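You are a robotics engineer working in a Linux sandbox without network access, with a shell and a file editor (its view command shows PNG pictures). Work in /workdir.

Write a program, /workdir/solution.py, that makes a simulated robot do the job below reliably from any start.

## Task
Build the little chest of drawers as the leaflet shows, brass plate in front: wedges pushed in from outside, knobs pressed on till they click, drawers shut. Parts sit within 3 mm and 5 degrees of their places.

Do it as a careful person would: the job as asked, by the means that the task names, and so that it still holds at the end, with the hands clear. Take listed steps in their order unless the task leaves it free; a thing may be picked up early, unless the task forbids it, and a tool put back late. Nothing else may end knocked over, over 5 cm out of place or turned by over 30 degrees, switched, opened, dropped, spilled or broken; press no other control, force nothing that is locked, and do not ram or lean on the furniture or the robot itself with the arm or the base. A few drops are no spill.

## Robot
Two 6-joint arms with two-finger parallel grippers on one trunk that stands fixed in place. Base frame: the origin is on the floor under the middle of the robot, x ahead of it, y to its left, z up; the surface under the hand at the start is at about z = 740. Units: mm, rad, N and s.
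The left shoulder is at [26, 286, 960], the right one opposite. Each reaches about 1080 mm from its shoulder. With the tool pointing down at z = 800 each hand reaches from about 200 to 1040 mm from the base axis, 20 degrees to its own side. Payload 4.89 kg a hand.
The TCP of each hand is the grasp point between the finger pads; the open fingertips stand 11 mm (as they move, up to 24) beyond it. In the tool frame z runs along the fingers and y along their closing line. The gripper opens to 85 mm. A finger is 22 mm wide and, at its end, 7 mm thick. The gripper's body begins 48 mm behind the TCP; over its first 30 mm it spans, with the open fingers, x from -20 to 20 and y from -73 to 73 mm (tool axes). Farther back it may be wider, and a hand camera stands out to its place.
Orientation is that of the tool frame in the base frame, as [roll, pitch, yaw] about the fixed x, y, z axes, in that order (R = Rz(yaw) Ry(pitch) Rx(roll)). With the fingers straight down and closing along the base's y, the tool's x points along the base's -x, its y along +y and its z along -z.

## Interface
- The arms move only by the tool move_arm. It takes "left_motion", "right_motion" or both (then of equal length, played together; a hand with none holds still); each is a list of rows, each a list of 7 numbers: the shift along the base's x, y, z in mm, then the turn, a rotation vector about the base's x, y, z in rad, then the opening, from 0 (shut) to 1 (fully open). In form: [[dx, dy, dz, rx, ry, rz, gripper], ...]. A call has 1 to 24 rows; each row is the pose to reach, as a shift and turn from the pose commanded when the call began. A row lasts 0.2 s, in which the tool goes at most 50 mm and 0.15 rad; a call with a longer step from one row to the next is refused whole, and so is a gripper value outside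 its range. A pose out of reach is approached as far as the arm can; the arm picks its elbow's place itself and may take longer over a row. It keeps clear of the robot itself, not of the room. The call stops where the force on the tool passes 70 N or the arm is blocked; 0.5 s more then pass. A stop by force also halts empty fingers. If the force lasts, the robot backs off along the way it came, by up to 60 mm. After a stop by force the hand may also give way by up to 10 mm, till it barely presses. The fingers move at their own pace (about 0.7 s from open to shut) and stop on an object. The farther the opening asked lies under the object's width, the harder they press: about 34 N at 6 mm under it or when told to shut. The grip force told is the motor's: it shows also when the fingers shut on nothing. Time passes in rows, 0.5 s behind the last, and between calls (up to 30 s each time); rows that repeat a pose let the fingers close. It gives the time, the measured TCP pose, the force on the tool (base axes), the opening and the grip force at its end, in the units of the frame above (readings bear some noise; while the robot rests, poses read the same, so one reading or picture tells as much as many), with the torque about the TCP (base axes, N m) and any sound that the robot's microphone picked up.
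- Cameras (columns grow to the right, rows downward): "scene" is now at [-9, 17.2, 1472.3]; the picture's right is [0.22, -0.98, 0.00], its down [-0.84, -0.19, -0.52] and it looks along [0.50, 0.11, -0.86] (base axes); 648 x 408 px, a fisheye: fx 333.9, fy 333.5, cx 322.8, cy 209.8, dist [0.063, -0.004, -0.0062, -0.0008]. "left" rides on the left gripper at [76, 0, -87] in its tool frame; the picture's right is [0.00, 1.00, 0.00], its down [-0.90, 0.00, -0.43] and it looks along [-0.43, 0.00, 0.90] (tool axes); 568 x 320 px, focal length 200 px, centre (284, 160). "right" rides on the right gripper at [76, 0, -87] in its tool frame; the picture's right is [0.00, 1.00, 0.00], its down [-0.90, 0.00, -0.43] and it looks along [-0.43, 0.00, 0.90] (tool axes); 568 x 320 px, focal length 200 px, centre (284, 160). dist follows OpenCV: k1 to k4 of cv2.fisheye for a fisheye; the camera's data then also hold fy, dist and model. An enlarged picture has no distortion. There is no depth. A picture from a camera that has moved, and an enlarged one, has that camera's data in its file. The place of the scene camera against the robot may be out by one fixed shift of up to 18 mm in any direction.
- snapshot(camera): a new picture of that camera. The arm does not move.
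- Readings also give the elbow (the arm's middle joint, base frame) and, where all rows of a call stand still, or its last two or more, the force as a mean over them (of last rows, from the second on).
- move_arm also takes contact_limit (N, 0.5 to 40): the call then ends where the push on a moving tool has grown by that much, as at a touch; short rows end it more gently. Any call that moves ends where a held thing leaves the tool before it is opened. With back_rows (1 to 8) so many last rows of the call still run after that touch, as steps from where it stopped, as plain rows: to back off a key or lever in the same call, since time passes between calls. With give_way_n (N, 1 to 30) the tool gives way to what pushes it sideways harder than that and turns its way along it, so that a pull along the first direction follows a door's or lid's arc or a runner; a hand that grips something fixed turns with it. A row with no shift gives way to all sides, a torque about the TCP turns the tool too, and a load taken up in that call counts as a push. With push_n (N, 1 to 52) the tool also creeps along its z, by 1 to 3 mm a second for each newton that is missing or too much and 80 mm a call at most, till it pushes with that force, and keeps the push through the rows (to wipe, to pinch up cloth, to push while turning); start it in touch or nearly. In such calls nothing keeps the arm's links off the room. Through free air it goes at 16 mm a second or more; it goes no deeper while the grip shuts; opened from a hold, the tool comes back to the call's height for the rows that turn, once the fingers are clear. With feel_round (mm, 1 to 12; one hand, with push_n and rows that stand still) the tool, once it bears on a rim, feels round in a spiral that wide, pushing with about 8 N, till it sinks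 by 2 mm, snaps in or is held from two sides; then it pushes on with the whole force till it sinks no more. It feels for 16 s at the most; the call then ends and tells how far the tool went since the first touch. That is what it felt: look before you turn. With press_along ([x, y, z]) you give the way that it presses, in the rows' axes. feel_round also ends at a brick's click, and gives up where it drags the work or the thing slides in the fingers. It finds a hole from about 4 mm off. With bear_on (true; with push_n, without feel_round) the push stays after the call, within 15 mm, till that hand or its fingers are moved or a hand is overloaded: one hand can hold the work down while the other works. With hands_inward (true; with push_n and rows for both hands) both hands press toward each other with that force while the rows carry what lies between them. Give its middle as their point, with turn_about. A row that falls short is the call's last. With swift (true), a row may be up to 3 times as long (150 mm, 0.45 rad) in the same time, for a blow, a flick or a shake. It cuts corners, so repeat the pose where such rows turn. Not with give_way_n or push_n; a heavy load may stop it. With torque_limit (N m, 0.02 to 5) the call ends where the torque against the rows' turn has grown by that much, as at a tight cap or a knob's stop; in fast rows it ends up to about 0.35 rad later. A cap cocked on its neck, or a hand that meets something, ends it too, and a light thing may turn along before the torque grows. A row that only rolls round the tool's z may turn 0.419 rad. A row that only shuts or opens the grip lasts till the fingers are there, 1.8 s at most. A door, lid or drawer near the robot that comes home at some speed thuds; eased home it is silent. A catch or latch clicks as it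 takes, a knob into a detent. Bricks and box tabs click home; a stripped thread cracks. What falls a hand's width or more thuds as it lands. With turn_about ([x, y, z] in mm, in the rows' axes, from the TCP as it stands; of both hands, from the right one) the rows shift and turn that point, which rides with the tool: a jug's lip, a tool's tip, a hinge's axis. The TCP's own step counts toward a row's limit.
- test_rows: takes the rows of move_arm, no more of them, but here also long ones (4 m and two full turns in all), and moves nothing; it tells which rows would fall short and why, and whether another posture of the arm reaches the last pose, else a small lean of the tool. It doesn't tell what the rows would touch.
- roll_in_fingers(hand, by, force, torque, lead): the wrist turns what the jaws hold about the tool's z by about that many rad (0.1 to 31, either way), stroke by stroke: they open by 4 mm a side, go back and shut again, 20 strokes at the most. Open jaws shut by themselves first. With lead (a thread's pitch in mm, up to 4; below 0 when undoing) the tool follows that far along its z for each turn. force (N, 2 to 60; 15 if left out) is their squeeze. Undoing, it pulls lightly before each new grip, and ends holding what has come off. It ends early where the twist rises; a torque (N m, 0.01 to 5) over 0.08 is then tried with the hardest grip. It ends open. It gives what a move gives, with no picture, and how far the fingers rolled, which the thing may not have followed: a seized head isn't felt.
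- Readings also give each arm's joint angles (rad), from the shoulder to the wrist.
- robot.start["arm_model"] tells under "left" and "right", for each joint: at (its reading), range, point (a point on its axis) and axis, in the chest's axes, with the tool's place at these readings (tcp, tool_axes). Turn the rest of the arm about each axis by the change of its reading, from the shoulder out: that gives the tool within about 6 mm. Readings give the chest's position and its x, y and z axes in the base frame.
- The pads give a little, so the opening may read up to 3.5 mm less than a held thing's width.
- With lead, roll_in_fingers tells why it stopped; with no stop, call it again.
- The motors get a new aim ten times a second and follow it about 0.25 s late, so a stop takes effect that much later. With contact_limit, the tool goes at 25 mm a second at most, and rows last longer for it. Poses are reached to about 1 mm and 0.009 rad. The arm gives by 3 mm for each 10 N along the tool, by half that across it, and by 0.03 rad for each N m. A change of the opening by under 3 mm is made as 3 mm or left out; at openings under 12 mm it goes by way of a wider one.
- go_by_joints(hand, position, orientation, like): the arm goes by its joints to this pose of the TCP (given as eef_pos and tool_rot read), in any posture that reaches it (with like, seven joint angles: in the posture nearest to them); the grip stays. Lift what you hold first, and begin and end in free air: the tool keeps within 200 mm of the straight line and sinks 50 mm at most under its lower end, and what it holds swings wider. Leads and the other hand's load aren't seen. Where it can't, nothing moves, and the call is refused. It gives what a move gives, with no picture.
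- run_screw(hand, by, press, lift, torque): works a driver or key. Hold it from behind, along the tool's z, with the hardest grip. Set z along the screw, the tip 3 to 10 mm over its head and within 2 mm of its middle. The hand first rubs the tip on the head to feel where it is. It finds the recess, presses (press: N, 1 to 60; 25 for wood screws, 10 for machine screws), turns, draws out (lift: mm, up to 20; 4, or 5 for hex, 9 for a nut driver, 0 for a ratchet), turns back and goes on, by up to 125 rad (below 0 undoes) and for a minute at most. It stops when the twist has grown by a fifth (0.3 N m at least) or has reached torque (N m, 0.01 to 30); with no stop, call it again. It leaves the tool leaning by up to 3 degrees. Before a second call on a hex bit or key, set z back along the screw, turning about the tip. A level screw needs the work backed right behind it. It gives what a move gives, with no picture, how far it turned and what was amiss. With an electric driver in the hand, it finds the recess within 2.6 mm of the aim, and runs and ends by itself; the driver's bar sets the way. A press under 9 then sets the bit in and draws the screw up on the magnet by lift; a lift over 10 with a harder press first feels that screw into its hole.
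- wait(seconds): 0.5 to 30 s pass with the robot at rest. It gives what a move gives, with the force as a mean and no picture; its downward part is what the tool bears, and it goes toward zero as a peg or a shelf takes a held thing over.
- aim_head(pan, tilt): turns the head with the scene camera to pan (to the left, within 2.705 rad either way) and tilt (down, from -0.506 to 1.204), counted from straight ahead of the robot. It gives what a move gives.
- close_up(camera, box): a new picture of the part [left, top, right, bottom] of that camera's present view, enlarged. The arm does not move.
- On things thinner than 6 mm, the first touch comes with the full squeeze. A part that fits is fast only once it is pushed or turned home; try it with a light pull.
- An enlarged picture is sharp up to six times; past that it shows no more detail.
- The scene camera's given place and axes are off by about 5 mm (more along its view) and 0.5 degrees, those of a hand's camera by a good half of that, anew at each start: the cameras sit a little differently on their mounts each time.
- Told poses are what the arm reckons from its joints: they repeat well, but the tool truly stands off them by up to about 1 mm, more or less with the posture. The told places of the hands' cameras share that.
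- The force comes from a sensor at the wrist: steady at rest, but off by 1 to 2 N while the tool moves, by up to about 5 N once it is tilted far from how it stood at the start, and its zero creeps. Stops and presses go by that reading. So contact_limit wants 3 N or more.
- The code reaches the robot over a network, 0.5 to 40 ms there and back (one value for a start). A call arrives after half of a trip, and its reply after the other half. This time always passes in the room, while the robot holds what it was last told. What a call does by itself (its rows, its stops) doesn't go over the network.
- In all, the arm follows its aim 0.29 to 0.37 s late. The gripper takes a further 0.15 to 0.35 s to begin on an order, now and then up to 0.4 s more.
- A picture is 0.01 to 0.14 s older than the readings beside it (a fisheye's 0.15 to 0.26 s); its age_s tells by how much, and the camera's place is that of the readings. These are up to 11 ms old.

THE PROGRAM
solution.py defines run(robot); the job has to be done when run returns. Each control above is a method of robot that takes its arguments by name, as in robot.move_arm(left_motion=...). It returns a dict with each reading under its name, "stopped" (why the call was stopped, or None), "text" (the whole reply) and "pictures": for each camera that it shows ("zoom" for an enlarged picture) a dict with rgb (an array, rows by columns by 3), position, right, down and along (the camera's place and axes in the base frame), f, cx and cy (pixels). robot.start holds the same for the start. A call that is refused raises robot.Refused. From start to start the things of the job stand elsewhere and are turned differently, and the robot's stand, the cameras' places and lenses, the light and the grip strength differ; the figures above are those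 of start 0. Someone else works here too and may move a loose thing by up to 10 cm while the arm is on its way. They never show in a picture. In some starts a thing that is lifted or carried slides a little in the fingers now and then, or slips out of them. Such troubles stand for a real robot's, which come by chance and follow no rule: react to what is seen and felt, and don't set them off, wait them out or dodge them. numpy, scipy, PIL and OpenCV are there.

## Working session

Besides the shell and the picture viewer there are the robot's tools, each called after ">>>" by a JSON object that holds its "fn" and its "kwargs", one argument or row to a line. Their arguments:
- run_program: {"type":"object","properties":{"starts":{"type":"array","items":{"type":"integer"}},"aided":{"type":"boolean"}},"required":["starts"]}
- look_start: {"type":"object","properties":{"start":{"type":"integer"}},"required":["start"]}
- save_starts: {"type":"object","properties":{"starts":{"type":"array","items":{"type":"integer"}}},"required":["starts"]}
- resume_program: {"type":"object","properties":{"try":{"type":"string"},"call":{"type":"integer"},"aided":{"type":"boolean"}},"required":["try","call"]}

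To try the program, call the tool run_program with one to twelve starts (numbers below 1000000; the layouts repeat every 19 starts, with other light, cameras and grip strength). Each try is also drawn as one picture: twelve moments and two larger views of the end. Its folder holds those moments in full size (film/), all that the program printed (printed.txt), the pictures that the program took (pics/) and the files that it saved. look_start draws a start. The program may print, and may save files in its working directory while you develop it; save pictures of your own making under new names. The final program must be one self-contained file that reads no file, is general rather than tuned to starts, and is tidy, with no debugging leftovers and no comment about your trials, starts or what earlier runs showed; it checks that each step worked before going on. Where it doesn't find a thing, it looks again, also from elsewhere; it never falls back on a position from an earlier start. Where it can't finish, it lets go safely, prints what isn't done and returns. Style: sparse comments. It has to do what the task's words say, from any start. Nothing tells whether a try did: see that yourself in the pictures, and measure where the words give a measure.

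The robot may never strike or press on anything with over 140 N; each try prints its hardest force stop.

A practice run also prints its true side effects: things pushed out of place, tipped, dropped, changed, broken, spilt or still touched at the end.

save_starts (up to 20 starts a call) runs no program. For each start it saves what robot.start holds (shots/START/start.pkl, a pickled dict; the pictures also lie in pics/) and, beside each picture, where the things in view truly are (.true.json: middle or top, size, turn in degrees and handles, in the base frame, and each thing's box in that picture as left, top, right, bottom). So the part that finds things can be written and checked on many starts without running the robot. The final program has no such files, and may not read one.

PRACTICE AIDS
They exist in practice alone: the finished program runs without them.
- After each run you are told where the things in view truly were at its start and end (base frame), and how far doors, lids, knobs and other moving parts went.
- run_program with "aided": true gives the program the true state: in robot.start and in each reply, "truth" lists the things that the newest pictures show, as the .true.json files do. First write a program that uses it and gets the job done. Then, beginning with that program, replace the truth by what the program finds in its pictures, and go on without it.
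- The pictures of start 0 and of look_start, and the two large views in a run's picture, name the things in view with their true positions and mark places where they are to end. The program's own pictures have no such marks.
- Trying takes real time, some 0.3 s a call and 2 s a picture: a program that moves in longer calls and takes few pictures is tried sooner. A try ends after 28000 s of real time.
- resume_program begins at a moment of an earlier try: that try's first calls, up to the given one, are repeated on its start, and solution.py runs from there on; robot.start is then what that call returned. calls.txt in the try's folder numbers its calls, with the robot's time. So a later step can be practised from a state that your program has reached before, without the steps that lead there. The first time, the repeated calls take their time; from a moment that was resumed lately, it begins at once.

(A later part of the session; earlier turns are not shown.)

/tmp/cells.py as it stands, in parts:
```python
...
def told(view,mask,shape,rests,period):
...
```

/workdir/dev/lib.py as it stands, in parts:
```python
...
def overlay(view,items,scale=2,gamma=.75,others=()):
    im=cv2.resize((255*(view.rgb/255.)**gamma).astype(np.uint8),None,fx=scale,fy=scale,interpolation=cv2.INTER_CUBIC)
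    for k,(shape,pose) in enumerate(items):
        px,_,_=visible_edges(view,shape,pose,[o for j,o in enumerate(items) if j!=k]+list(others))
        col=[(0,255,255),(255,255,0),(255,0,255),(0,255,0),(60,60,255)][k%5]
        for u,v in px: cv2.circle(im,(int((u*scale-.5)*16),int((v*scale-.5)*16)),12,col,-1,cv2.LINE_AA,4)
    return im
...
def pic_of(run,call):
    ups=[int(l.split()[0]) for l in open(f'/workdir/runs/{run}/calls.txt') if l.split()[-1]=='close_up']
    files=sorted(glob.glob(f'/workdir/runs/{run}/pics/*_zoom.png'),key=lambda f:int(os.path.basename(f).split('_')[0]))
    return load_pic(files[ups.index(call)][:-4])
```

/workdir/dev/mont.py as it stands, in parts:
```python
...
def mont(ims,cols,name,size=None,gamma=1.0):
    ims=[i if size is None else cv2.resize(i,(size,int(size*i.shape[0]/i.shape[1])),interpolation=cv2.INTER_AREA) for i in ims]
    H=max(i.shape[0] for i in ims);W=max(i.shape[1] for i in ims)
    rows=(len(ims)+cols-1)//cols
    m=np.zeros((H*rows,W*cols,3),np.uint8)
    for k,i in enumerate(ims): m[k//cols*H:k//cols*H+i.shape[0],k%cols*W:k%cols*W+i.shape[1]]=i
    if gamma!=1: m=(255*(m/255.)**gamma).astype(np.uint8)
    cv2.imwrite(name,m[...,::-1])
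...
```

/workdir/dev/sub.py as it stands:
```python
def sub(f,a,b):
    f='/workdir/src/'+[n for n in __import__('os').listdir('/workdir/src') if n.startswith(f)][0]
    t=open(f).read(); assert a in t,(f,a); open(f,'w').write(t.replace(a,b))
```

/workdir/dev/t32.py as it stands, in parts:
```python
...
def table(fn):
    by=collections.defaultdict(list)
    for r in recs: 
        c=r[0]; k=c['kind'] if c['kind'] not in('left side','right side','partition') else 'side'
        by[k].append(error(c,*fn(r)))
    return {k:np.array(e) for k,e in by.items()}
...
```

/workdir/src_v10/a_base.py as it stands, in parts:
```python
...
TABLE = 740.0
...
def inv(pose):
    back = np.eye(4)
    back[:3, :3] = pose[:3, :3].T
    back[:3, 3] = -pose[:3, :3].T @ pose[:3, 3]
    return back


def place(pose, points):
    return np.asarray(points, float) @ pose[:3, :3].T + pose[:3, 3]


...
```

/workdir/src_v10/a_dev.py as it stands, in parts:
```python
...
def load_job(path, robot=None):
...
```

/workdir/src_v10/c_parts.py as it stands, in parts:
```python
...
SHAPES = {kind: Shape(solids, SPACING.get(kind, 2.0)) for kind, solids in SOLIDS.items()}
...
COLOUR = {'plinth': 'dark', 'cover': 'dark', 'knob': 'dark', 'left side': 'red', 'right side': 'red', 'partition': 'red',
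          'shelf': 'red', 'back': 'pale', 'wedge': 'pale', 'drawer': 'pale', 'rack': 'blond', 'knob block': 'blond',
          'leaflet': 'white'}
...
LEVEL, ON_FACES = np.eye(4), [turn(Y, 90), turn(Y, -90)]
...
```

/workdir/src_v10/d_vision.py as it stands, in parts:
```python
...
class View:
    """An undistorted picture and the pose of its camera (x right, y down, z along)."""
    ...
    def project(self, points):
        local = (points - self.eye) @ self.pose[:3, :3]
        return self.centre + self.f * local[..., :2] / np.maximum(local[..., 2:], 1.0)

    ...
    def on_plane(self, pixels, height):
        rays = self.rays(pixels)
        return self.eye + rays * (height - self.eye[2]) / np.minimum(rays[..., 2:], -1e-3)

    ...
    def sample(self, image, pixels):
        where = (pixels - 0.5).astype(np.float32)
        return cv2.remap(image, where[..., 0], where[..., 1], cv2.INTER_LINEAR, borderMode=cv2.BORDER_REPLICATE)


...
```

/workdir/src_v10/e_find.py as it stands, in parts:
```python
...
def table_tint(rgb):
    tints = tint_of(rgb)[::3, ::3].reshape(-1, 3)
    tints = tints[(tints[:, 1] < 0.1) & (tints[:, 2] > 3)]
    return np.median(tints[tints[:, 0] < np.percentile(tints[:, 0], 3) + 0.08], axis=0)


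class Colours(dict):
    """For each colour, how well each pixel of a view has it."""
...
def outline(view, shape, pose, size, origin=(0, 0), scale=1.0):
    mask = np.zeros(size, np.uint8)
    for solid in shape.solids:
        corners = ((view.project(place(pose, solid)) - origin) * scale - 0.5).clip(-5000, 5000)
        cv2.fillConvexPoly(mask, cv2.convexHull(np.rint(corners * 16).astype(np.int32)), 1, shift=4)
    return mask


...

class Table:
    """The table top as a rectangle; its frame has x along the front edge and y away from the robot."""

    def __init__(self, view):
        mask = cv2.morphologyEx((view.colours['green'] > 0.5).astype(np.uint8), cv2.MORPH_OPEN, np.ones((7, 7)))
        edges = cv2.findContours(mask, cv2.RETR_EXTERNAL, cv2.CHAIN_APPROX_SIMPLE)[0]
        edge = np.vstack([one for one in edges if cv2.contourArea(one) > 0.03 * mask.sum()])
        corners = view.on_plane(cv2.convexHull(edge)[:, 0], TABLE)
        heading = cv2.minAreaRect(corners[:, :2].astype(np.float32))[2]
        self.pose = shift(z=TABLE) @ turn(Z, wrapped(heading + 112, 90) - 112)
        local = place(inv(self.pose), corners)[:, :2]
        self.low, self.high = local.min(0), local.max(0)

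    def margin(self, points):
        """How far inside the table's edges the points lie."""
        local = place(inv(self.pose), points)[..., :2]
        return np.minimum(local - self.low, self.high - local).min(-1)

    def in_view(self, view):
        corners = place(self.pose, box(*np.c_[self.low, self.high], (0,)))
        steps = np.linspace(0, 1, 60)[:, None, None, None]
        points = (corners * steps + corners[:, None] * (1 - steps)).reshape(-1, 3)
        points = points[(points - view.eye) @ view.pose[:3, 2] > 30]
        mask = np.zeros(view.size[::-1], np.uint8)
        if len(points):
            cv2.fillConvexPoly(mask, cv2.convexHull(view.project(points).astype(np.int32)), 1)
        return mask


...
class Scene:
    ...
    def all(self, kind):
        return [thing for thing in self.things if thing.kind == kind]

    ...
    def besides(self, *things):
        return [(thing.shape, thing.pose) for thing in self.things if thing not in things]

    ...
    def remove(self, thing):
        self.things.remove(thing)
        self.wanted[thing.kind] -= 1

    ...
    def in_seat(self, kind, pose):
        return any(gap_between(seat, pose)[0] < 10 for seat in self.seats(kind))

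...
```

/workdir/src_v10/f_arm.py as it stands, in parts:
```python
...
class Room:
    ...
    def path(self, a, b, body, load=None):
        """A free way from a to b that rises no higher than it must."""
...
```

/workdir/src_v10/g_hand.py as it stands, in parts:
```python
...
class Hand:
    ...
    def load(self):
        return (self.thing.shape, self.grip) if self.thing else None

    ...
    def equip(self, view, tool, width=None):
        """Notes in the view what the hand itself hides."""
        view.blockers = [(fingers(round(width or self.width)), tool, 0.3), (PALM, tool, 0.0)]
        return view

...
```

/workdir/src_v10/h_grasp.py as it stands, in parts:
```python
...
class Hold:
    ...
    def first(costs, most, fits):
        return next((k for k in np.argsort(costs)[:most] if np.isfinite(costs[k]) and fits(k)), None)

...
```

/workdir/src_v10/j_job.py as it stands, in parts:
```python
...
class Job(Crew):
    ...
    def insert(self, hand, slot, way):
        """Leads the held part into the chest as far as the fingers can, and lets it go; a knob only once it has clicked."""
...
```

```bash
cd /workdir && cat src/f_arm.py src/g_hand.py
```

```text
# ---------------------------------------------------------------- the arms

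SPAN = 85.0
UPPER_ARM, FOREARM, WRIST_OFFSET, WRIST_LINK, TOOL_LENGTH = 425.0, 392.0, 134.0, 100.0, 242.0
TRUNK = Body([box((-300, 166), both(560), (0, 800)), box((-200, 70), both(120), (0, 1550))])
PALM = Body([box(both(20), both(40), (-140, -48))])


def fingertip(opening):
    """How far the fingertips stand beyond the tool point."""
    return np.interp(opening, (0, 13, 30, 51, 60, 73, 85), (24.1, 24.7, 23.7, 20.9, 19.0, 15.4, 11.2))


@functools.lru_cache(None)
def gripper(least, most):
    """The room that the gripper takes at all openings between the two."""
    tip, inner, outer = fingertip(least), least / 2, most / 2
    solids = [hull(box(both(20), both(outer + 22), (tip - 45,)), box(both(20), both(max(outer + 30, 48)), (tip - 62,)),
                   box(both(20), both(62 + outer / 4), (-78,))),
              hull(ring(40, -78, 8), ring(48, -95, 8), ring(48, -140, 8)), box((-55, -30), both(18), (-120, -82)),
              hull(box((35,), both(24), (-122, -98)), box((97,), both(24), (-77,)), box((108,), both(24), (-101, -122)))]
    for side in (1, -1):
        solids += [box(both(11), (side * inner, side * (outer + 7)), (tip - 8, tip)),
                   box(both(11), (side * inner, side * (outer + 13.5)), (tip - 36, tip - 7.5)),
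                   hull(box(both(11), (side * inner, side * (outer + 13.5)), (tip - 32,)),
                        box(both(15), (side * inner, side * (outer + 30)), (tip - 43, tip - 56)))]
    return Body(solids)


@functools.lru_cache(None)
def fingers(opening):
    return Body(gripper(opening, opening).solids[4:])


class Posture:
    """The elbow-up posture of an arm for one tool pose or an array of them."""

    def __init__(self, shoulder, tools):
        side, along = np.sign(shoulder[1]), tools[..., :3, 2]
        self.shoulder, self.tools = shoulder, tools
        self.wrist = tools[..., :3, 3] - TOOL_LENGTH * along
        x, y = np.moveaxis(self.wrist - shoulder, -1, 0)[:2]
        self.radius = np.hypot(x, y)
        pan = np.arctan2(y, x) + side * np.arcsin(WRIST_OFFSET / np.maximum(self.radius, WRIST_OFFSET))
        self.outward = side * np.stack([-np.sin(pan), np.cos(pan), 0 * pan], -1)
        self.link = side * unit(np.cross(along, self.outward))
        self.line = self.wrist - WRIST_LINK * self.link + WRIST_OFFSET * self.outward - shoulder
        self.spare = UPPER_ARM + FOREARM - np.linalg.norm(self.line, axis=-1)
        link_x, link_y = ((self.link * tools[..., :3, axis]).sum(-1) for axis in (0, 1))
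        self.roll = np.degrees(np.arctan2(link_y, -link_x))
        self.tilt = np.degrees(np.arccos(np.clip(-along[..., 2], -1, 1)))
        self.possible = (self.spare > 10) & (self.spare < 650) & (np.abs(self.roll) < 168) & (self.tilt < 66)
        self.possible &= self.radius > 220  # with the wrist right over the shoulder, the elbow swings into the trunk

    def strain(self):
        stretch = 3 * np.exp(-self.spare.clip(0) / 35) + np.exp((self.spare - 610) / 25)
        return np.where(self.possible, stretch + 0.2 * (self.roll / 120) ** 2 + (self.roll / 165) ** 10, np.inf)

    def arm_balls(self):
        """Centres and radii of balls that cover the arm down to the gripper."""
        length = np.linalg.norm(self.line)
        ahead = (UPPER_ARM ** 2 - FOREARM ** 2 + length ** 2) / (2 * length)
        up = np.sign(self.shoulder[1]) * unit(np.cross(self.line, self.outward))
        elbow = self.shoulder + self.line * ahead / length + up * np.sqrt(max(UPPER_ARM ** 2 - ahead ** 2, 0))
        end, inward, along = self.shoulder + self.line, -WRIST_OFFSET * self.outward, self.tools[:3, 2]
        links = [(self.shoulder + inward, elbow + inward, 80, 8), (elbow + inward, elbow, 70, 3), (elbow, end, 52, 9),
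                 (end - 0.1 * inward, end + inward, 50, 5), (end + inward - 20 * self.link, self.wrist, 50, 4),
                 (self.wrist - 20 * along, self.wrist + 100 * along, 48, 5)]
        return np.vstack([np.c_[np.linspace(a, b, count), np.full(count, radius)] for a, b, radius, count in links])

    def balls(self, opening):
        hand = np.array([(0, 0, -105, 50), (0, 0, -62, 32), (80, 0, -99, 38), (48, 0, -110, 28)]
                        + [ball for y in (1, -1) for ball in ((0, y * 46, -62, 32), (0, y * (opening / 2 + 14), -25, 26),
                                                              (0, y * (opening / 2 + 5), 8, 20))], float)
        return np.vstack([self.arm_balls(), np.c_[place(self.tools, hand[:, :3]), hand[:, 3]]])


def ball_gap(some, others):
    return (cdist(some[:, :3], others[:, :3]) - some[:, 3:] - others[:, 3]).min()


def straight(a, b, length=45.0, angle=7.5):
    """Poses from a, left out, to b, in steps of at most that length and angle."""
    distance, degrees = gap_between(a, b)
    count, step = int(max(distance / length, degrees / angle)) + 1, step_between(a, b)
    return [moved(a, step * (i + 1) / count) for i in range(count)]


def through(corners, *limits):
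    return [pose for a, b in zip(corners, corners[1:]) for pose in straight(a, b, *limits)]


class Room:
    """The free room for one hand among the things, the table, the wall behind it and the other arm."""
    ENOUGH = 20.0

    def __init__(self, hand, table, things, other_arm=None):
        self.hand, self.table, self.other_arm = hand, table, other_arm
        self.clouds = [place(pose, shape.cloud).T.astype(np.float32) for shape, pose in things]
        self.bounds = np.array([(*place(pose, shape.middle), shape.radius) for shape, pose in things]).reshape(-1, 4)

    def near(self, point, reach):
        close = np.linalg.norm(self.bounds[:, :3] - point, axis=1) < self.bounds[:, 3] + reach
        return np.hstack([self.clouds[i] for i in np.flatnonzero(close)] + [np.zeros((3, 0), np.float32)])

    def body_gap(self, body, pose, enough=ENOUGH):
        back = inv(pose).astype(np.float32)
        points = back[:3, :3] @ self.near(place(pose, body.middle), body.radius + enough) + back[:3, 3:]
        return body.gap_to(points, min(enough, place(pose, body.corners)[:, 2].min() - TABLE + 1.1))

    def tightness(self, body, pose):
        """A cost that grows as the body comes near to the things."""
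        back = inv(pose).astype(np.float32)
        points = back[:3, :3] @ self.near(place(pose, body.middle), body.radius + 6) + back[:3, 3:]
        return 1.5 * np.exp(1 - body.gap_to(points, 6) / 1.5)

    def arm_gap(self, tool):
        """The arm's least gap, less a margin for what the balls leave out."""
        posture = Posture(self.hand.shoulder, tool)
        if not posture.possible:
            return -np.inf
        balls = posture.balls(SPAN / 2)
        wrist = balls[17:-10]
        gaps = [(wrist[:, 2] - wrist[:, 3]).min() - TABLE - 15, -(TRUNK.depth(balls[11:, :3]) + balls[11:, 3]).max() - 10]
        if self.table is not None:
            gaps.append((self.table.high[1] - place(inv(self.table.pose), balls[:, :3])[:, 1] - balls[:, 3]).min())
        if self.other_arm is not None:
            gaps.append(ball_gap(balls, self.other_arm) - 5)
        points = self.near(posture.wrist, 200).T[::6]
        if len(points):
            gaps.append((cdist(wrist[:, :3], points).min(1) - wrist[:, 3]).min() - 8)
        return min(gaps)

    def gap(self, tool, body, load=None):
        load_gap = self.body_gap(load[0], tool @ load[1]) if load else np.inf
        return min(self.body_gap(body, tool), self.arm_gap(tool), load_gap)

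    def clears(self, tool, body):
        return self.body_gap(body, tool, 1.6) > 1.5 and self.arm_gap(tool) > 1.5

    def swing(self, a, b):
        """Poses from a to b on a straight line, the tool turning as the wrist's joints do."""
        rolls = [Posture(self.hand.shoulder, pose).roll for pose in (a, b)]
        poses = [a]
        for share in np.linspace(0, 1, 2 + int(max(abs(rolls[1] - rolls[0]), gap_between(a, b)[1]) / 25))[1:]:
            pose = a + share * (b - a)
            along = unit(pose[:3, 2])
            across = unit(np.cross(along, X))
            pose[:3, :3] = np.c_[np.cross(across, along), across, along]
            poses.append(pose @ turn(Z, np.interp(share, (0, 1), rolls) - Posture(self.hand.shoulder, pose).roll))
        path, last = [], a
        fine = through(poses, 10, 1.7)
        for before, pose in zip([a] + fine, fine):
            if np.any(np.array(gap_between(last, pose)) > (48, 8.3)):
                path.append(before)
                last = before
        return path + [b]

    def drawn_in(self, tool, pull):
        """The pose pulled towards the shoulder, as far as the arm has room to fold."""
        pull = np.clip(Posture(self.hand.shoulder, tool).radius - 290, 0, pull)
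        return shift(*pull * unit((self.hand.shoulder - tool[:3, 3]) * (1, 1, 0))) @ tool

    def climb(self, end, top, body, load, need):
        """The corners of a free way from the end to the top, straight or else level at first, or None."""
        ways = [end, top], [end, raised(top, end[2, 3] - top[2, 3]), top]
        return next((way for way in ways if all(self.gap(pose, body, load) > need for pose in through(way, 24))), None)

    def path(self, a, b, body, load=None):
        """A free way from a to b that rises no higher than it must."""
        ends = min(self.gap(a, body, load), self.gap(b, body, load))
        kinds = (np.clip(ends - 1, 8, 14), max(a[2, 3], b[2, 3])), (4, max(a[2, 3], b[2, 3])), (np.clip(ends - 1, 1, 4), 0)
        for (need, level), height, pull in itertools.product(kinds, (0, 30, 60, 100, 150, 210, 280), (0, 90, 200)):
            tops = [self.drawn_in(raised(pose, max(level - pose[2, 3], 0) + height), pull) for pose in (a, b)]
            if not Posture(self.hand.shoulder, np.array(tops)).possible.all():
                continue
            middle = self.swing(*tops)
            if all(self.gap(pose, body, load) > need for pose in tops + through(tops[:1] + middle, 4 * need + 18, 9)):
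                note('  path', need, level, height, pull) if need <= 4 else None
                up, down = (self.climb(end, top, body, load, min(ends - 1, need, 6)) for end, top in zip((a, b), tops))
                if up and down:
                    return through(up) + middle + through(down[::-1])
        raise Failed(f'no free way for the {self.hand.name} hand')

    def reaches(self, tool):
        """Whether the hand, as it is now, has a free way to the pose."""
        hand = self.hand
        try:
            return self.gap(tool, hand.body, hand.load) > 0 and bool(self.path(hand.aim, tool, hand.body, hand.load))
        except Failed:
            return False


class Link:
    """The robot and its latest readings."""

    def __init__(self, robot):
        self.robot, self.readings, self.rested, self.clicks = robot, robot.start, True, 0

    def call(self, name, **arguments):
        count_call()
        try:
            reply = getattr(self.robot, name)(**arguments)
        except self.robot.Refused as refusal:
            raise Failed(f'the robot refused: {refusal}') from None
        truly(reply, name)
        sounds = [line for line in reply['text'].splitlines() if line.startswith('heard')]
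        self.clicks += any('snap' in sound or 'click' in sound for sound in sounds)
        if 'left_eef_pos' in reply:
            self.readings, self.rested = reply, name == 'wait'
        return reply

    def rest(self):
        """Lets the arms creep to their end, so that the readings go with the next picture."""
        if not self.rested:
            self.call('wait', seconds=0.6)

    def close_up(self, camera, box):
        return self.call('close_up', camera=camera, box=[int(round(edge)) for edge in box])['pictures']['zoom']


class Head:
    """The head's camera, whose told place is put right by what the hands see."""
    DOUBT = np.array([12, 12, 5, 0.008, 0.008, 0.008])

    def __init__(self, link):
        self.link, self.view, self.rise, self.error, self.anchors = link, None, 0.0, np.zeros(6), {}

    def look(self):
        self.link.call('aim_head', pan=0.0, tilt=0.9)
        self.link.rest()
        self.view = View(stitched([self.link.close_up('scene', (left, top, left + 190, top + 190))
                                   for left in (138, 318) for top in (25, 205)]))
        self.view.colours = Colours(self.view, table_tint(self.view.rgb))
        return self.amend(self.error)

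    def amend(self, error):
        self.error, self.view.pose = error, moved(raised(self.view.told, self.rise), error)
        return self.view

    def learn(self, things):
        """Learns from the things that are sure, and shifts the others to match."""
        seen = [thing for thing in things if thing.pixel is not None]
        self.anchors.update({thing: np.r_[thing.pixel, thing.middle] for thing in seen if thing.sure})
        pairs = np.reshape(list(self.anchors.values()), (-1, 5))

        def misses(error):
            return np.r_[error / self.DOUBT, (self.amend(error).project(pairs[:, 2:]) - pairs[:, :2]).ravel()]

        self.amend(least_squares(misses, self.error, x_scale=self.DOUBT, loss='soft_l1', f_scale=2.0).x)
        for thing in seen:
            if not thing.sure:
                thing.pose = shift(*self.view.on_plane(thing.pixel, thing.middle[2]) - thing.middle) @ thing.pose


class Hand:
    def __init__(self, link, name):
        start = link.robot.start
        self.link, self.name = link, name
        self.shoulder = np.add(start['chest position'], start['arm_model'][name]['point'][0])
        self.berth = shift(360, np.sign(self.shoulder[1]) * 450, 1100) @ pointing()
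        self.camera = View(start['pictures'][name])
        self.mount = inv(self.pose) @ self.camera.told
        self.lens, self.tint = None, None
        self.aim, self.opening = self.pose, SPAN
        self.thing, self.grip, self.hold, self.source = None, None, None, None
        self.way_out, self.mishaps = None, collections.Counter()

    def reading(self, name):
        return np.array(self.link.readings[f'{self.name}_{name}'], float)

    @property
    def pose(self):
        pose = shift(*self.reading('eef_pos'))
        pose[:3, :3] = Rotation.from_euler('xyz', self.reading('tool_rot')).as_matrix()
        return pose

    @property
    def width(self):
        return float(self.reading('grip_width'))

    @property
    def body(self):
        width = round(self.width if self.thing else self.opening)
        return gripper(width, width)

    @property
    def load(self):
        return (self.thing.shape, self.grip) if self.thing else None

    def balls(self):
        return Posture(self.shoulder, self.pose).balls(self.width)

    def holds(self):
        return self.width > 2.5

    def follow(self, poses, opening=None, loaded=False, **options):
        """Moves through the poses; tells whether a touch ended the move."""
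        self.opening = self.opening if opening is None else opening
        for first in range(0, len(poses), 20):
            part = poses[first:first + 20]
            rows = [[*map(float, step_between(self.aim, pose)), float(np.clip(self.opening / SPAN, 0, 1))] for pose in part]
            reply = self.link.call('move_arm', **{f'{self.name}_motion': rows}, **options)
            heard(reply)
            astray = gap_between(self.pose, part[-1])[0] > (25 if loaded else 6)
            self.aim = self.pose if reply['stopped'] or astray or 'push_n' in options else part[-1]
            if self.thing and (not self.holds() or 'left the tool' in (reply['stopped'] or '')):
                raise Failed(f'the {self.thing.kind} slipped out of the {self.name} hand')
            if options and (reply['stopped'] or astray):
                return True
            if reply['stopped'] or astray:
                raise Failed(f"the {self.name} hand was stopped: {reply['stopped'] or 'it fell short'}")
        return False

    def glide(self, pose, opening=None, pace=24.0, **options):
        return self.follow(straight(self.aim, pose, pace) + [pose], opening, **options)

    def corrected(self, pose):
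        """The aim that takes out the arm's present lag on the way to the pose."""
        return moved(pose, step_between(self.pose, self.aim))

    def settle(self, pose, tolerance=0.45, **options):
        if self.glide(pose, **options):
            raise Failed(f'the {self.name} hand met something on its way')
        for _ in range(3):
            distance, angle = gap_between(self.pose, pose)
            if distance < tolerance and angle < 0.2:
                break
            self.follow([self.corrected(pose)] * 2)

    def withdraw(self):
        """Leaves a tight place, or one at which the hand presses."""
        if self.way_out is not None:
            pose, self.way_out = self.way_out, None
            self.glide(pose, pace=10, loaded=True)
            self.aim = self.aim if gap_between(self.aim, self.pose)[0] < 3 else self.pose

    def feel_in(self, start, end, force, nudges, tolerance=3.5):
        """Goes from start to end, with one nudge after the other where it meets a rim; tells whether it got there."""
        for k, nudge in enumerate(nudges):
            self.settle(nudge @ start, **({} if k else {'contact_limit': 10}))
            self.glide(self.corrected(nudge @ end), pace=3, contact_limit=force)
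            note('   feel', step_between(nudge @ end, self.pose)[:3], self.reading('ft_force'))
            if gap_between(self.pose, nudge @ end)[0] < tolerance:
                return True
        return False

    def press(self, direction, force, depth):
        """Pushes on by up to the depth till it meets that force, then gives way till it barely presses."""
        free = self.reading('ft_force')
        self.glide(shift(*depth * direction) @ self.aim, pace=1.2, contact_limit=force)
        for _ in range(4):
            load = (free - self.reading('ft_force')) @ direction
            note('   press', load)
            if load < 2.5:
                break
            self.follow([shift(*-direction * load / 4.5) @ self.aim], loaded=True)
        self.aim = self.pose

    def set_fingers(self, opening):
        self.follow([self.aim], opening)

    def equip(self, view, tool, width=None):
        """Notes in the view what the hand itself hides."""
        view.blockers = [(fingers(round(width or self.width)), tool, 0.3), (PALM, tool, 0.0)]
        return view

    def imagined(self, tool, width=None):
        """The camera's view from that tool pose, with no picture in it."""
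        view = copy.copy(self.camera)
        view.pose = tool @ self.mount
        return self.equip(view, tool, width)

    def look(self, points=None):
        """A picture, enlarged to the points if there are any."""
        self.link.rest()
        if points is None:
            picture = self.link.call('snapshot', camera=self.name)['pictures'][self.name]
        else:
            pixels, size = self.imagined(self.pose).project(points), self.camera.size
            box = np.clip([pixels.min(0) - 3, pixels.max(0) + 3], 0, size)
            half = np.maximum((box[1] - box[0]) / 2, size / 11)
            middle = np.clip(box.mean(0), half, size - half)
            picture = self.link.close_up(self.name, np.r_[middle - half, middle + half])
        view = View({**picture, 'position': place(self.pose, self.mount[:3, 3])}, LEVEL if self.lens is None else self.lens)
        if self.tint is None:
            self.tint = table_tint(view.rgb)
        view.colours = Colours(view, self.tint)
        return self.equip(view, self.pose)
```

```bash
cd /workdir && cat src/a_dev.py dev/lib.py dev/mkstress.py; ls runs/035_start1 runs/035_start1/seen | head -60
```

```text
import pickle, time, os, sys, re, traceback
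NOTES = True
RESUME = None
LOG = 'log.txt'
CALLS = [0]
np.set_printoptions(precision=2, suppress=True, linewidth=200)
T0 = time.time()


def note(*words):
    if NOTES:
        with open(LOG, 'a') as file:
            print(*[round(float(w), 2) if isinstance(w, (float, np.floating)) else w for w in words], file=file, flush=True)


def count_call():
    CALLS[0] += 1


def heard(reply):
    for line in reply['text'].split('\n'):
        if re.search('sound|heard|click|thud|crack', line):
            note('  HEARD', CALLS[0], line[:150])
    if reply['stopped'] and 'as much as was asked' not in reply['stopped']:
        note('  STOPPED', CALLS[0], reply['stopped'][:200])


def truly(reply, name):
    things = reply.get('truth') or []
    things = things['things'] if isinstance(things, dict) else things
    base = [t for t in things if t['name'] == 'chest plinth']
    if base and name == 'close_up':
        back = inv(shift(*base[0]['centre']) @ turn(Z, base[0]['yaw']) @ shift(z=9))
        note('      TRUE', base[0]['centre'], base[0]['yaw'], *[f"{t['name'].replace('chest ', '')[:6]}{place(back, t['centre']).round(1).tolist()}" for t in things
                              if t is not base[0] and np.linalg.norm(place(back, t['centre'])[:2]) < 110])


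def trace(job, trouble):
    where = ' < '.join(f'{f.name}:{f.lineno}' for f in reversed(traceback.extract_tb(trouble.__traceback__)[1:]))
    note('SETBACK at call', CALLS[0], type(trouble).__name__, trouble, '|', where)


def show(name, view, items):
    os.makedirs('seen', exist_ok=True)
    scale = 2 if view.size[0] < 700 else 1
    im = cv2.resize((255 * (view.rgb / 255.) ** .75).astype(np.uint8), None, fx=scale, fy=scale, interpolation=cv2.INTER_CUBIC)
    for k, (shape, pose) in enumerate(items):
        if view.shows(place(pose, shape.corners), border=-100).any():
            px = visible_edges(view, shape, pose, [o for j, o in enumerate(items) if j != k])[0]
            for u, v in px:
                cv2.circle(im, (int((u * scale - .5) * 16), int((v * scale - .5) * 16)), 12, [(0, 255, 255), (255, 255, 0), (255, 0, 255), (0, 255, 0)][k % 4], -1, cv2.LINE_AA, 4)
    with open(f"seen/{CALLS[0]:04d}_{name.replace(' ', '_')}.pkl", 'wb') as file:
        pickle.dump((view.pose, [pose for _, pose in items]), file)
    cv2.putText(im, f'{CALLS[0]} {name}', (8, 30), 0, 1, (255, 255, 255), 2)
    cv2.imwrite(f"seen/{CALLS[0]:04d}_{name.replace(' ', '_')}.jpg", im[..., ::-1], [1, 80])


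class Saver(pickle.Pickler):
    def persistent_id(self, obj):
        if obj is self.robot:
            return 'robot',
        if isinstance(obj, Group):
            return 'chest',
        if isinstance(obj, Shape):
            return 'shape', [k for k in SHAPES if SHAPES[k] is obj][0]
        if isinstance(obj, Hold):
            return 'hold', *[(k, v.index(obj)) for k, v in HOLDS.items() if obj in v][0]
        if isinstance(obj, Colours):
            return 'none',
        if isinstance(obj, np.ndarray) and obj.dtype == np.float32 and obj.size > 1e5:
            return 'none',
        if isinstance(obj, type) and globals().get(obj.__name__) is obj:
            return 'class', obj.__name__


class Loader(pickle.Unpickler):
    def persistent_load(self, key):
        return {'robot': lambda: self.robot, 'chest': lambda: None, 'shape': lambda k: SHAPES[k], 'none': lambda: None,
                'hold': lambda k, i: HOLDS[k][i], 'class': lambda k: globals()[k]}[key[0]](*key[1:])


def checkpoint(job):
    note(f'== call {CALLS[0]} clock {job.link.readings["clock"]} real {time.time() - T0:.0f} cpu {time.process_time():.0f}:', job.steps[0][0])
    job.link.readings = {key: value for key, value in job.link.readings.items() if key not in ('pictures', 'truth')}
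    with open(f'state{CALLS[0]}.pkl', 'wb') as file:
        saver = Saver(file)
        saver.robot = job.link.robot
        saver.dump((vars(job), CALLS[0]))


def load_job(path, robot=None):
    loader = Loader(open(path, 'rb'))
    loader.robot = robot
    job = Job.__new__(Job)
    state, CALLS[0] = loader.load()
    vars(job).update(state)
    job.steps = PLACES[len(PLACES) - len(job.steps):]
    if len(job.scene.built) > 1:
        job.scene.chest_shape = job.chest.shape = Group(job.scene.built)
    view = job.head.view
    view.colours = Colours(view, table_tint(view.rgb))
    return job
import glob,os
_here=os.path.dirname(os.path.abspath(__file__))
for _f in sorted(glob.glob(_here+'/../src/*.py')): exec(compile(open(_f).read(),_f,'exec'))
LOG='/dev/stdout'
import pickle,sys,time
from mont import mont
def overlay(view,items,scale=2,gamma=.75,others=()):
    im=cv2.resize((255*(view.rgb/255.)**gamma).astype(np.uint8),None,fx=scale,fy=scale,interpolation=cv2.INTER_CUBIC)
    for k,(shape,pose) in enumerate(items):
        px,_,_=visible_edges(view,shape,pose,[o for j,o in enumerate(items) if j!=k]+list(others))
        col=[(0,255,255),(255,255,0),(255,0,255),(0,255,0),(60,60,255)][k%5]
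        for u,v in px: cv2.circle(im,(int((u*scale-.5)*16),int((v*scale-.5)*16)),12,col,-1,cv2.LINE_AA,4)
    return im
np.set_printoptions(precision=2,suppress=True,linewidth=160)
import json
from PIL import Image
def load_pic(path):
    d=json.load(open(path+'.json')); d['rgb']=np.array(Image.open(path+'.png').convert('RGB'))
    return d
def pic_of(run,call):
    ups=[int(l.split()[0]) for l in open(f'/workdir/runs/{run}/calls.txt') if l.split()[-1]=='close_up']
    files=sorted(glob.glob(f'/workdir/runs/{run}/pics/*_zoom.png'),key=lambda f:int(os.path.basename(f).split('_')[0]))
    return load_pic(files[ups.index(call)][:-4])
import subprocess,sys
subprocess.run(['python3','/workdir/dev/build.py']+sys.argv[3:])
open('/workdir/solution.py','a').write(open('/workdir/dev/stress.py').read()+f"KINDS, LAST = {sys.argv[1]}, {sys.argv[2]}\n")
runs/035_start1:
calls.txt
film
film.png
log.txt
pics
printed.txt
seen
solution.py
state120.pkl
state217.pkl
state299.pkl
state382.pkl
state465.pkl
state548.pkl
state631.pkl
state64.pkl
state713.pkl
state91.pkl

runs/035_start1/seen:
0008_overview.jpg
0008_overview.pkl
0011_calibrate.jpg
0011_calibrate.pkl
0014_calibrate.jpg
0014_calibrate.pkl
0017_calibrate.jpg
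0017_calibrate.pkl
0020_calibrate.jpg
0020_calibrate.pkl
0025_calibrate.jpg
0025_calibrate.pkl
0028_calibrate.jpg
0028_calibrate.pkl
0031_calibrate.jpg
0031_calibrate.pkl
0034_calibrate.jpg
0034_calibrate.pkl
0037_inspect_wedge.jpg
0037_inspect_wedge.pkl
0040_inspect_wedge.jpg
0040_inspect_wedge.pkl
0046_inspect_plinth.jpg
0046_inspect_plinth.pkl
0064_inspect_plinth.jpg
0064_inspect_plinth.pkl
0068_inspect_left_side.jpg
0068_inspect_left_side.pkl
0081_left_side_0.jpg
0081_left_side_0.pkl
0081_left_side_1.jpg
0081_left_side_1.pkl
0091_left_side_0.jpg
0091_left_side_0.pkl
0091_left_side_1.jpg
0091_left_side_1.pkl
0096_inspect_right_side.jpg
0096_inspect_right_side.pkl
0110_right_side_0.jpg
```

```bash
cd /workdir && cat dev/mont.py dev/stress.py; for s in 1 4 6 9 12; do echo == $s; ls runs/035_start$s/seen | grep jpg | grep -E 'hunt|lost|overview' | head -12 | tr '\n' ' '; echo; done; nproc
```

```text
import sys,numpy as np,cv2
def mont(ims,cols,name,size=None,gamma=1.0):
    ims=[i if size is None else cv2.resize(i,(size,int(size*i.shape[0]/i.shape[1])),interpolation=cv2.INTER_AREA) for i in ims]
    H=max(i.shape[0] for i in ims);W=max(i.shape[1] for i in ims)
    rows=(len(ims)+cols-1)//cols
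    m=np.zeros((H*rows,W*cols,3),np.uint8)
    for k,i in enumerate(ims): m[k//cols*H:k//cols*H+i.shape[0],k%cols*W:k%cols*W+i.shape[1]]=i
    if gamma!=1: m=(255*(m/255.)**gamma).astype(np.uint8)
    cv2.imwrite(name,m[...,::-1])
if __name__=='__main__':
    name,cols,size=sys.argv[1],int(sys.argv[2]),int(sys.argv[3])
    mont([cv2.imread(f)[...,::-1] for f in sys.argv[4:]],cols,name,size or None,0.8)


DICE = np.random.default_rng()
DROPPED = set()
JOB = []
_travel, _mount = Crew.travel, Job.mount


def dropping_travel(self, hand, pose, opening=None):
    step = len(PLACES) - len(self.steps)
    if not (hand.thing and sys._getframe(1).f_code.co_name == 'insert' and step not in DROPPED and DICE.random() < KINDS.get(hand.thing.kind, 0)):
        if hand.thing and sys._getframe(1).f_code.co_name == 'insert':
            DROPPED.add(step)
        return _travel(self, hand, pose, opening)
    DROPPED.add(step)
    poses = self.room(hand).path(hand.aim, pose, hand.body, hand.load)
    k = min(int(DICE.integers(0, 8)), max(len(poses) - 4, 0))
    part = poses[:k + 4]
    rows = [[*map(float, step_between(hand.aim, p)), 0.0 if i < k else min((hand.width + 12) / SPAN, 1.0)] for i, p in enumerate(part)]
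    note('DROP', hand.thing.kind, 'row', k, 'from', (part[min(k + 1, len(part) - 1)] @ hand.grip)[:3, 3].round())
    self.link.call('move_arm', **{f'{hand.name}_motion': rows})
    hand.aim, thing, hand.thing = hand.pose, hand.thing, None
    self.link.call('wait', seconds=0.6)
    hand.set_fingers(0)
    hand.thing = thing
    raise Failed(f'the {thing.kind} slipped out of the {hand.name} hand')


def stopping_mount(self, *args):
    _mount(self, *args)
    if len(PLACES) - len(self.steps) == LAST:
        self.steps = self.steps[:1]


Crew.travel, Job.mount = dropping_travel, stopping_mount
== 1
0008_overview.jpg 0142_overview.jpg 0148_hunt.jpg 0151_hunt.jpg 0155_hunt.jpg 0158_hunt.jpg 0161_hunt.jpg 0164_hunt.jpg 0167_hunt.jpg 0170_hunt.jpg 0173_hunt.jpg 0176_hunt.jpg 
== 4
0008_overview.jpg 0138_overview.jpg 0141_lost_right_side.jpg 0149_hunt.jpg 0152_hunt.jpg 0156_hunt.jpg 0159_hunt.jpg 0162_hunt.jpg 0165_hunt.jpg 0168_hunt.jpg 0172_hunt.jpg 0175_hunt.jpg 
== 6
0008_overview.jpg 0086_overview.jpg 0092_hunt.jpg 0095_hunt.jpg 0099_hunt.jpg 0102_hunt.jpg 0105_hunt.jpg 0108_hunt.jpg 0111_hunt.jpg 0114_hunt.jpg 0117_hunt.jpg 0120_hunt.jpg 
== 9
0008_overview.jpg 0110_overview.jpg 0113_lost_right_side.jpg 0119_hunt.jpg 0122_hunt.jpg 0129_overview.jpg 0132_lost_right_side.jpg 0138_hunt.jpg 0141_hunt.jpg 0148_overview.jpg 0151_lost_right_side.jpg 0157_hunt.jpg 
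== 12
0008_overview.jpg 0109_overview.jpg 0119_overview.jpg 0129_overview.jpg 0139_overview.jpg 0149_overview.jpg 0159_overview.jpg 0169_overview.jpg 
2
```

```bash
cd /workdir && python3 dev/mont.py /tmp/m1.png 3 560 runs/035_start1/seen/01{48,51,55}_hunt.jpg runs/035_start4/seen/01{49,52,56}_hunt.jpg runs/035_start6/seen/00{92,95,99}_hunt.jpg runs/035_start9/seen/01{19,22}_hunt.jpg runs/035_start12/seen/0112*.jpg
```

```text
(no output)
```

View /tmp/m1.png

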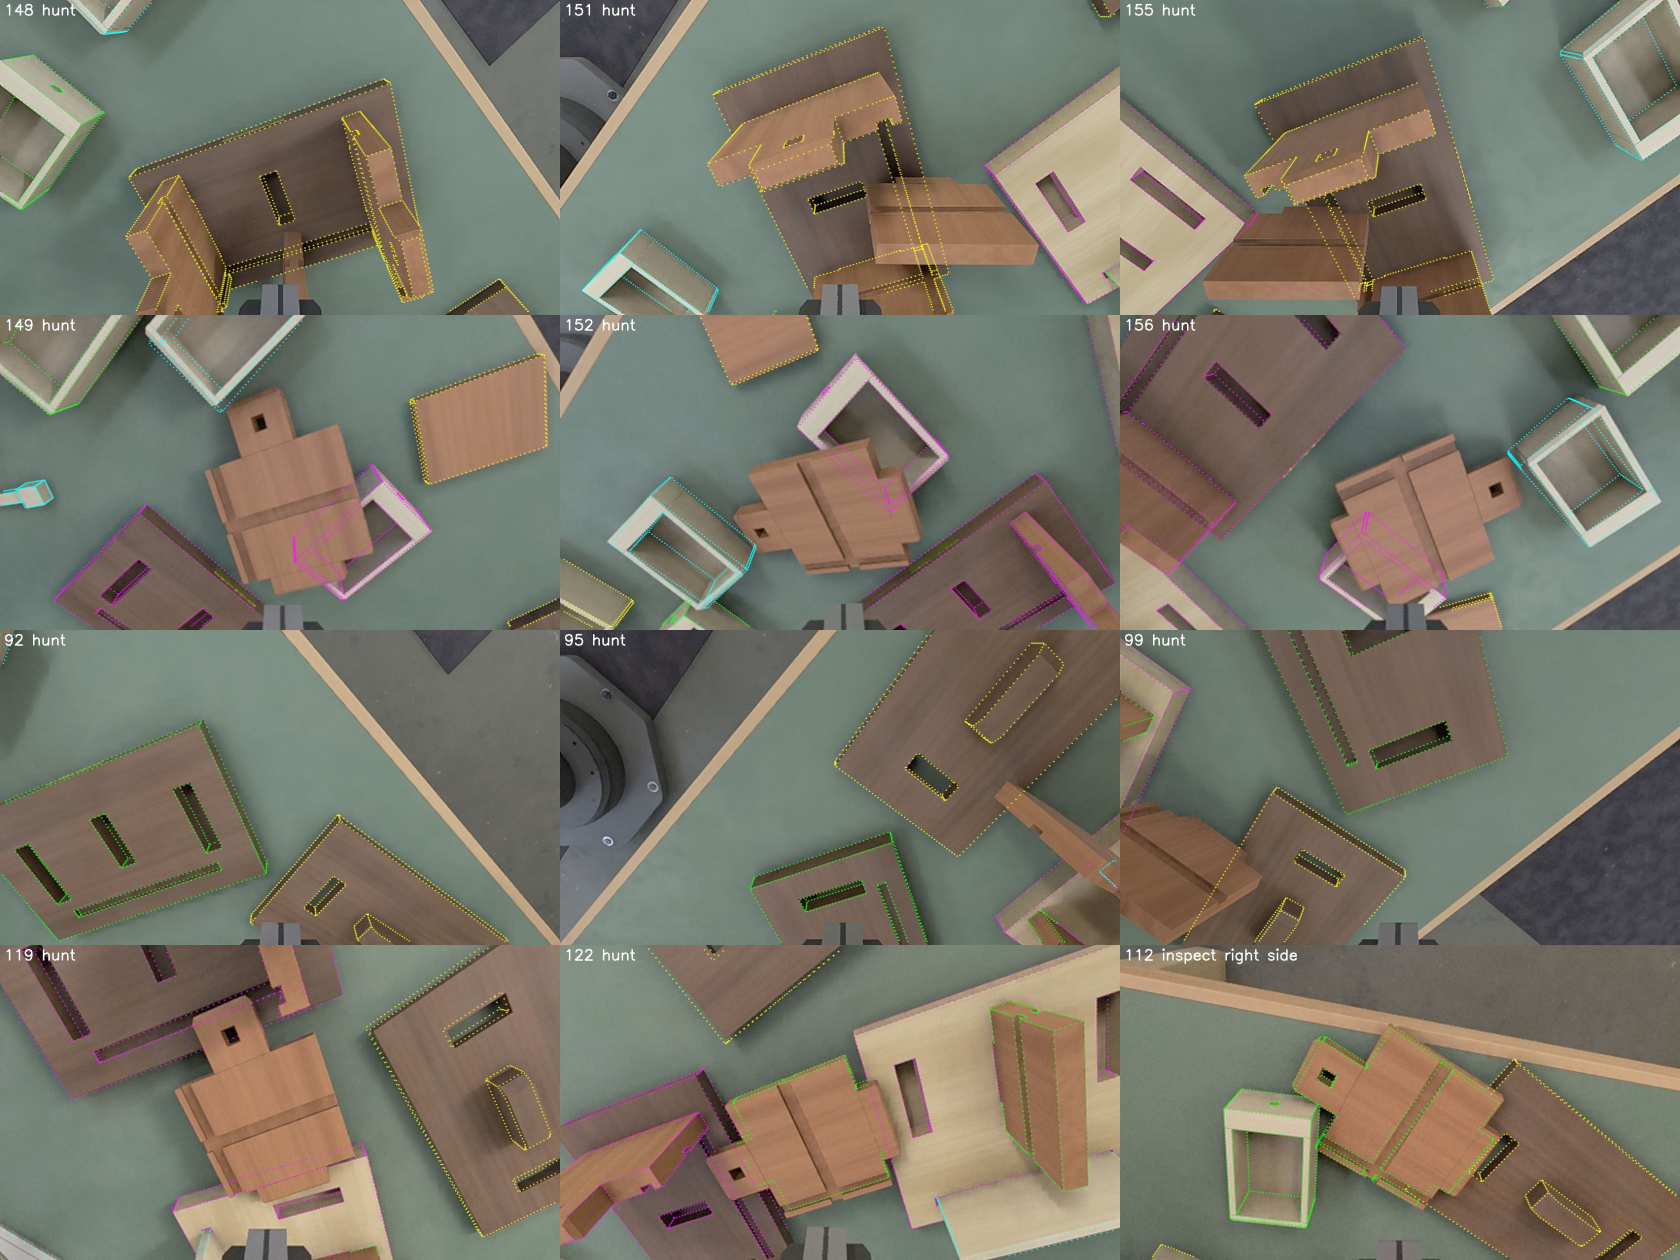

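```bash
cd /workdir && for s in 1 4 6 9 12; do echo == $s; grep -n -A12 DROP runs/035_start$s/log.txt | cut -c1-220 | grep -v TRUE | tail -22; done; sed -n 146,152p runs/035_start1/calls.txt; ls runs/035_start1/pics | sed -n 1,6p; cat runs/035_start1/pics/$(ls runs/035_start1/pics | grep zoom.json | sed -n 10p)
```

```text
== 1
82:DROP partition row 6 from [708. 204. 796.]
83-SETBACK at call 134 Failed the partition slipped out of the left hand | dropping_travel:2350 < insert:2096 < mount:2237 < stopping_mount:2354
88-missing {'partition': 1} gone []
90-  in chest partition [0.16 0.21]
== 4
66:DROP right side row 5 from [584.  10. 826.]
67-SETBACK at call 130 Failed the right side slipped out of the left hand | dropping_travel:2350 < insert:2096 < mount:2237 < stopping_mount:2354
72-missing {} gone []
74-  inspect right side [0.22] 483 [-2.59 -0.05  0.09 -0.01 -0.01  1.67]
76-  in chest right side [0.01 0.01]
== 6
37:DROP left side row 4 from [747. 147. 796.]
38-SETBACK at call 78 Failed the left side slipped out of the left hand | dropping_travel:2350 < insert:2096 < mount:2237 < stopping_mount:2354
43-missing {'left side': 1} gone []
45-  in chest left side [0.03 0.01]
== 9
55:DROP right side row 1 from [823. 281. 796.]
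56-SETBACK at call 102 Failed the right side slipped out of the left hand | dropping_travel:2350 < insert:2096 < mount:2237 < stopping_mount:2354
61-missing {} gone []
63-  inspect right side [0.34] 392 [-8.29 -1.49  0.45 -0.06 -0.    0.43]
65-  in chest right side [0.08 0.12]
== 12
59:DROP right side row 5 from [606.  94. 826.]
60-SETBACK at call 101 Failed the right side slipped out of the left hand | dropping_travel:2350 < insert:2096 < mount:2237 < stopping_mount:2354
65-missing {} gone []
67-  inspect right side [0.45] 509 [-2.96 -4.03  0.99 -0.06 -0.01 -1.43]
68-== call 112 clock 201.7 real 244 cpu 32: right side
69-SETBACK at call 112 Failed there is no way to take the right side | fetch:2066 < mount:2235 < stopping_mount:2354
146 263.6 s move_arm
147 264.7 s wait
148 264.7 s close_up
149 268.6 s move_arm
150 269.8 s wait
151 269.8 s close_up
152 275.2 s move_arm
000_left.json
000_left.png
000_right.json
000_right.png
000_scene.json
000_scene.png
{"position": [617.8, 250.3, 944.4], "right": [0.7946, 0.6071, 0.0009], "down": [0.4602, -0.6032, 0.6514], "along": [0.3961, -0.5171, -0.7588], "f": 314.3, "cx": 267.5, "cy": 251.0, "age_s": 0.017}
```

```bash
cd /workdir && cat dev/sub.py && python3 - <<'EOF'
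import sys
sys.path.insert(0,'dev')
from sub import sub
sub('e_', '''class Table:
    """The table top''', '''def silhouettes(views, masks, shape):
    """Poses, turned any way, at which the shape covers most of the masks in all the views, best first."""
    random = np.random.default_rng(0)
    corners, points = shape.corners - shape.middle, random.permutation(shape.cloud)[:60] - shape.middle

    def cover(spots, turns):
        total = 0.0
        for view, mask in zip(views, masks):
            pixels = view.project(spots[:, None] + points @ turns.transpose(0, 2, 1))
            off = (pixels - pixels.mean(1, keepdims=True)) / view.f
            area = np.sqrt(np.abs(np.linalg.det(off.transpose(0, 2, 1) @ off)))
            total += area * view.sample(mask, pixels).mean(1)
        return total

    spots = np.vstack([view.on_plane(np.argwhere(mask > 0.3)[:, ::-1], TABLE + height)[::29]
                       for view, mask in zip(views, masks) for height in range(10, 110, 15)] + [Z])
    spots = spots[random.integers(len(spots), size=(1, 12000))]
    turns = Rotation.random(spots.size // 3, random_state=0).as_matrix()[None]
    for scale in np.r_[0, np.geomspace(1, 0.06, 24)]:
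        if scale:
            kicks = scale * random.normal(size=(30, 150, 6)) * (np.arange(30) > 0)[:, None, None]
            spots = spots + 0.15 * shape.radius * kicks[..., :3]
            turns = Rotation.from_rotvec(0.25 * kicks[..., 3:].reshape(-1, 3)).as_matrix().reshape(30, 150, 3, 3) @ turns
        spots[..., 2] = np.maximum(spots[..., 2], TABLE - (turns[..., 2, :] @ corners.T).min(-1))
        scores = cover(spots.reshape(-1, 3), turns.reshape(-1, 3, 3)).reshape(spots.shape[:2])
        columns = np.argsort(-scores.max(0))[:150]
        spots, turns = (array[scores.argmax(0)[columns], columns] for array in (spots, turns))
    return [np.vstack([np.c_[axes, spot - axes @ shape.middle], LEVEL[3]]) for spot, axes in zip(spots, turns)]


class Table:
    """The table top''')
EOF
cat > dev/askew.py <<'EOF'
exec(open('/workdir/dev/lib.py').read())
CASES={1:('partition',(148,151,155),217),4:('right side',(149,152,156),186),6:('left side',(92,95,99),170),9:('right side',(119,122),122),12:('right side',(112,),112)}
class R: pass
def case(s):
    kind,calls,state=CASES[s]
    run=f'035_start{s}'
    job=load_job(f'/workdir/runs/{run}/state{state}.pkl',R())
    views=[]
    for c in calls:
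        pic=pic_of(run,c)
        v=View(pic); v.pose=pickle.load(open(glob.glob(f'/workdir/runs/{run}/seen/{c:04d}_*.pkl')[0],'rb'))[0]
        v.colours=Colours(v,table_tint(v.rgb))
        hand=job.hands[0]
        hand.equip(v,v.told@inv(hand.mount),2)
        views.append(v)
    for t in job.scene.all(kind):
        if not job.scene.in_seat(kind,t.pose): job.scene.things.remove(t)
    return job,kind,views
EOF
cat > /tmp/t1.py <<'EOF'
__file__='/workdir/dev/lib.py'
exec(open('/workdir/dev/askew.py').read())
ims=[]
for s in (1,4,6,9):
    job,kind,views=case(s)
    scene=job.scene
    masks=[]
    for view in views:
        mask=view.colours[COLOUR[kind]]-0.5
        for shape,pose in scene.besides():
            inside=cv2.dilate(outline(view,shape,pose,mask.shape),np.ones((5,5)))>0
            mask[inside]=mask[inside].clip(max=0)
        mask[scene.table.in_view(view)==0]=0
        masks.append(np.pad(mask[1:-1,1:-1],1).astype(np.float32))
    t=time.time()
    poses=silhouettes(views,masks,SHAPES[kind])
    print(s,time.time()-t,[place(p,SHAPES[kind].middle).round() for p in poses[:6]])
    for v,m in zip(views,masks):
        v.rgb=(v.rgb*(0.8+0.6*m[...,None])).clip(0,255)
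        ims.append(overlay(v,[(SHAPES[kind],poses[0])],1))
mont(ims,3,'/tmp/m1.png',560)
EOF
python3 /tmp/t1.py
```

```text
def sub(f,a,b):
    f='/workdir/src/'+[n for n in __import__('os').listdir('/workdir/src') if n.startswith(f)][0]
    t=open(f).read(); assert a in t,(f,a); open(f,'w').write(t.replace(a,b))Traceback (most recent call last):
  File "/tmp/t1.py", line 2, in <module>
    exec(open('/workdir/dev/askew.py').read())
    ~~~~^^^^^^^^^^^^^^^^^^^^^^^^^^^^^^^^^^^^^^
  File "<string>", line 1, in <module>
  File "<string>", line 6, in <module>
ModuleNotFoundError: No module named 'mont'
```

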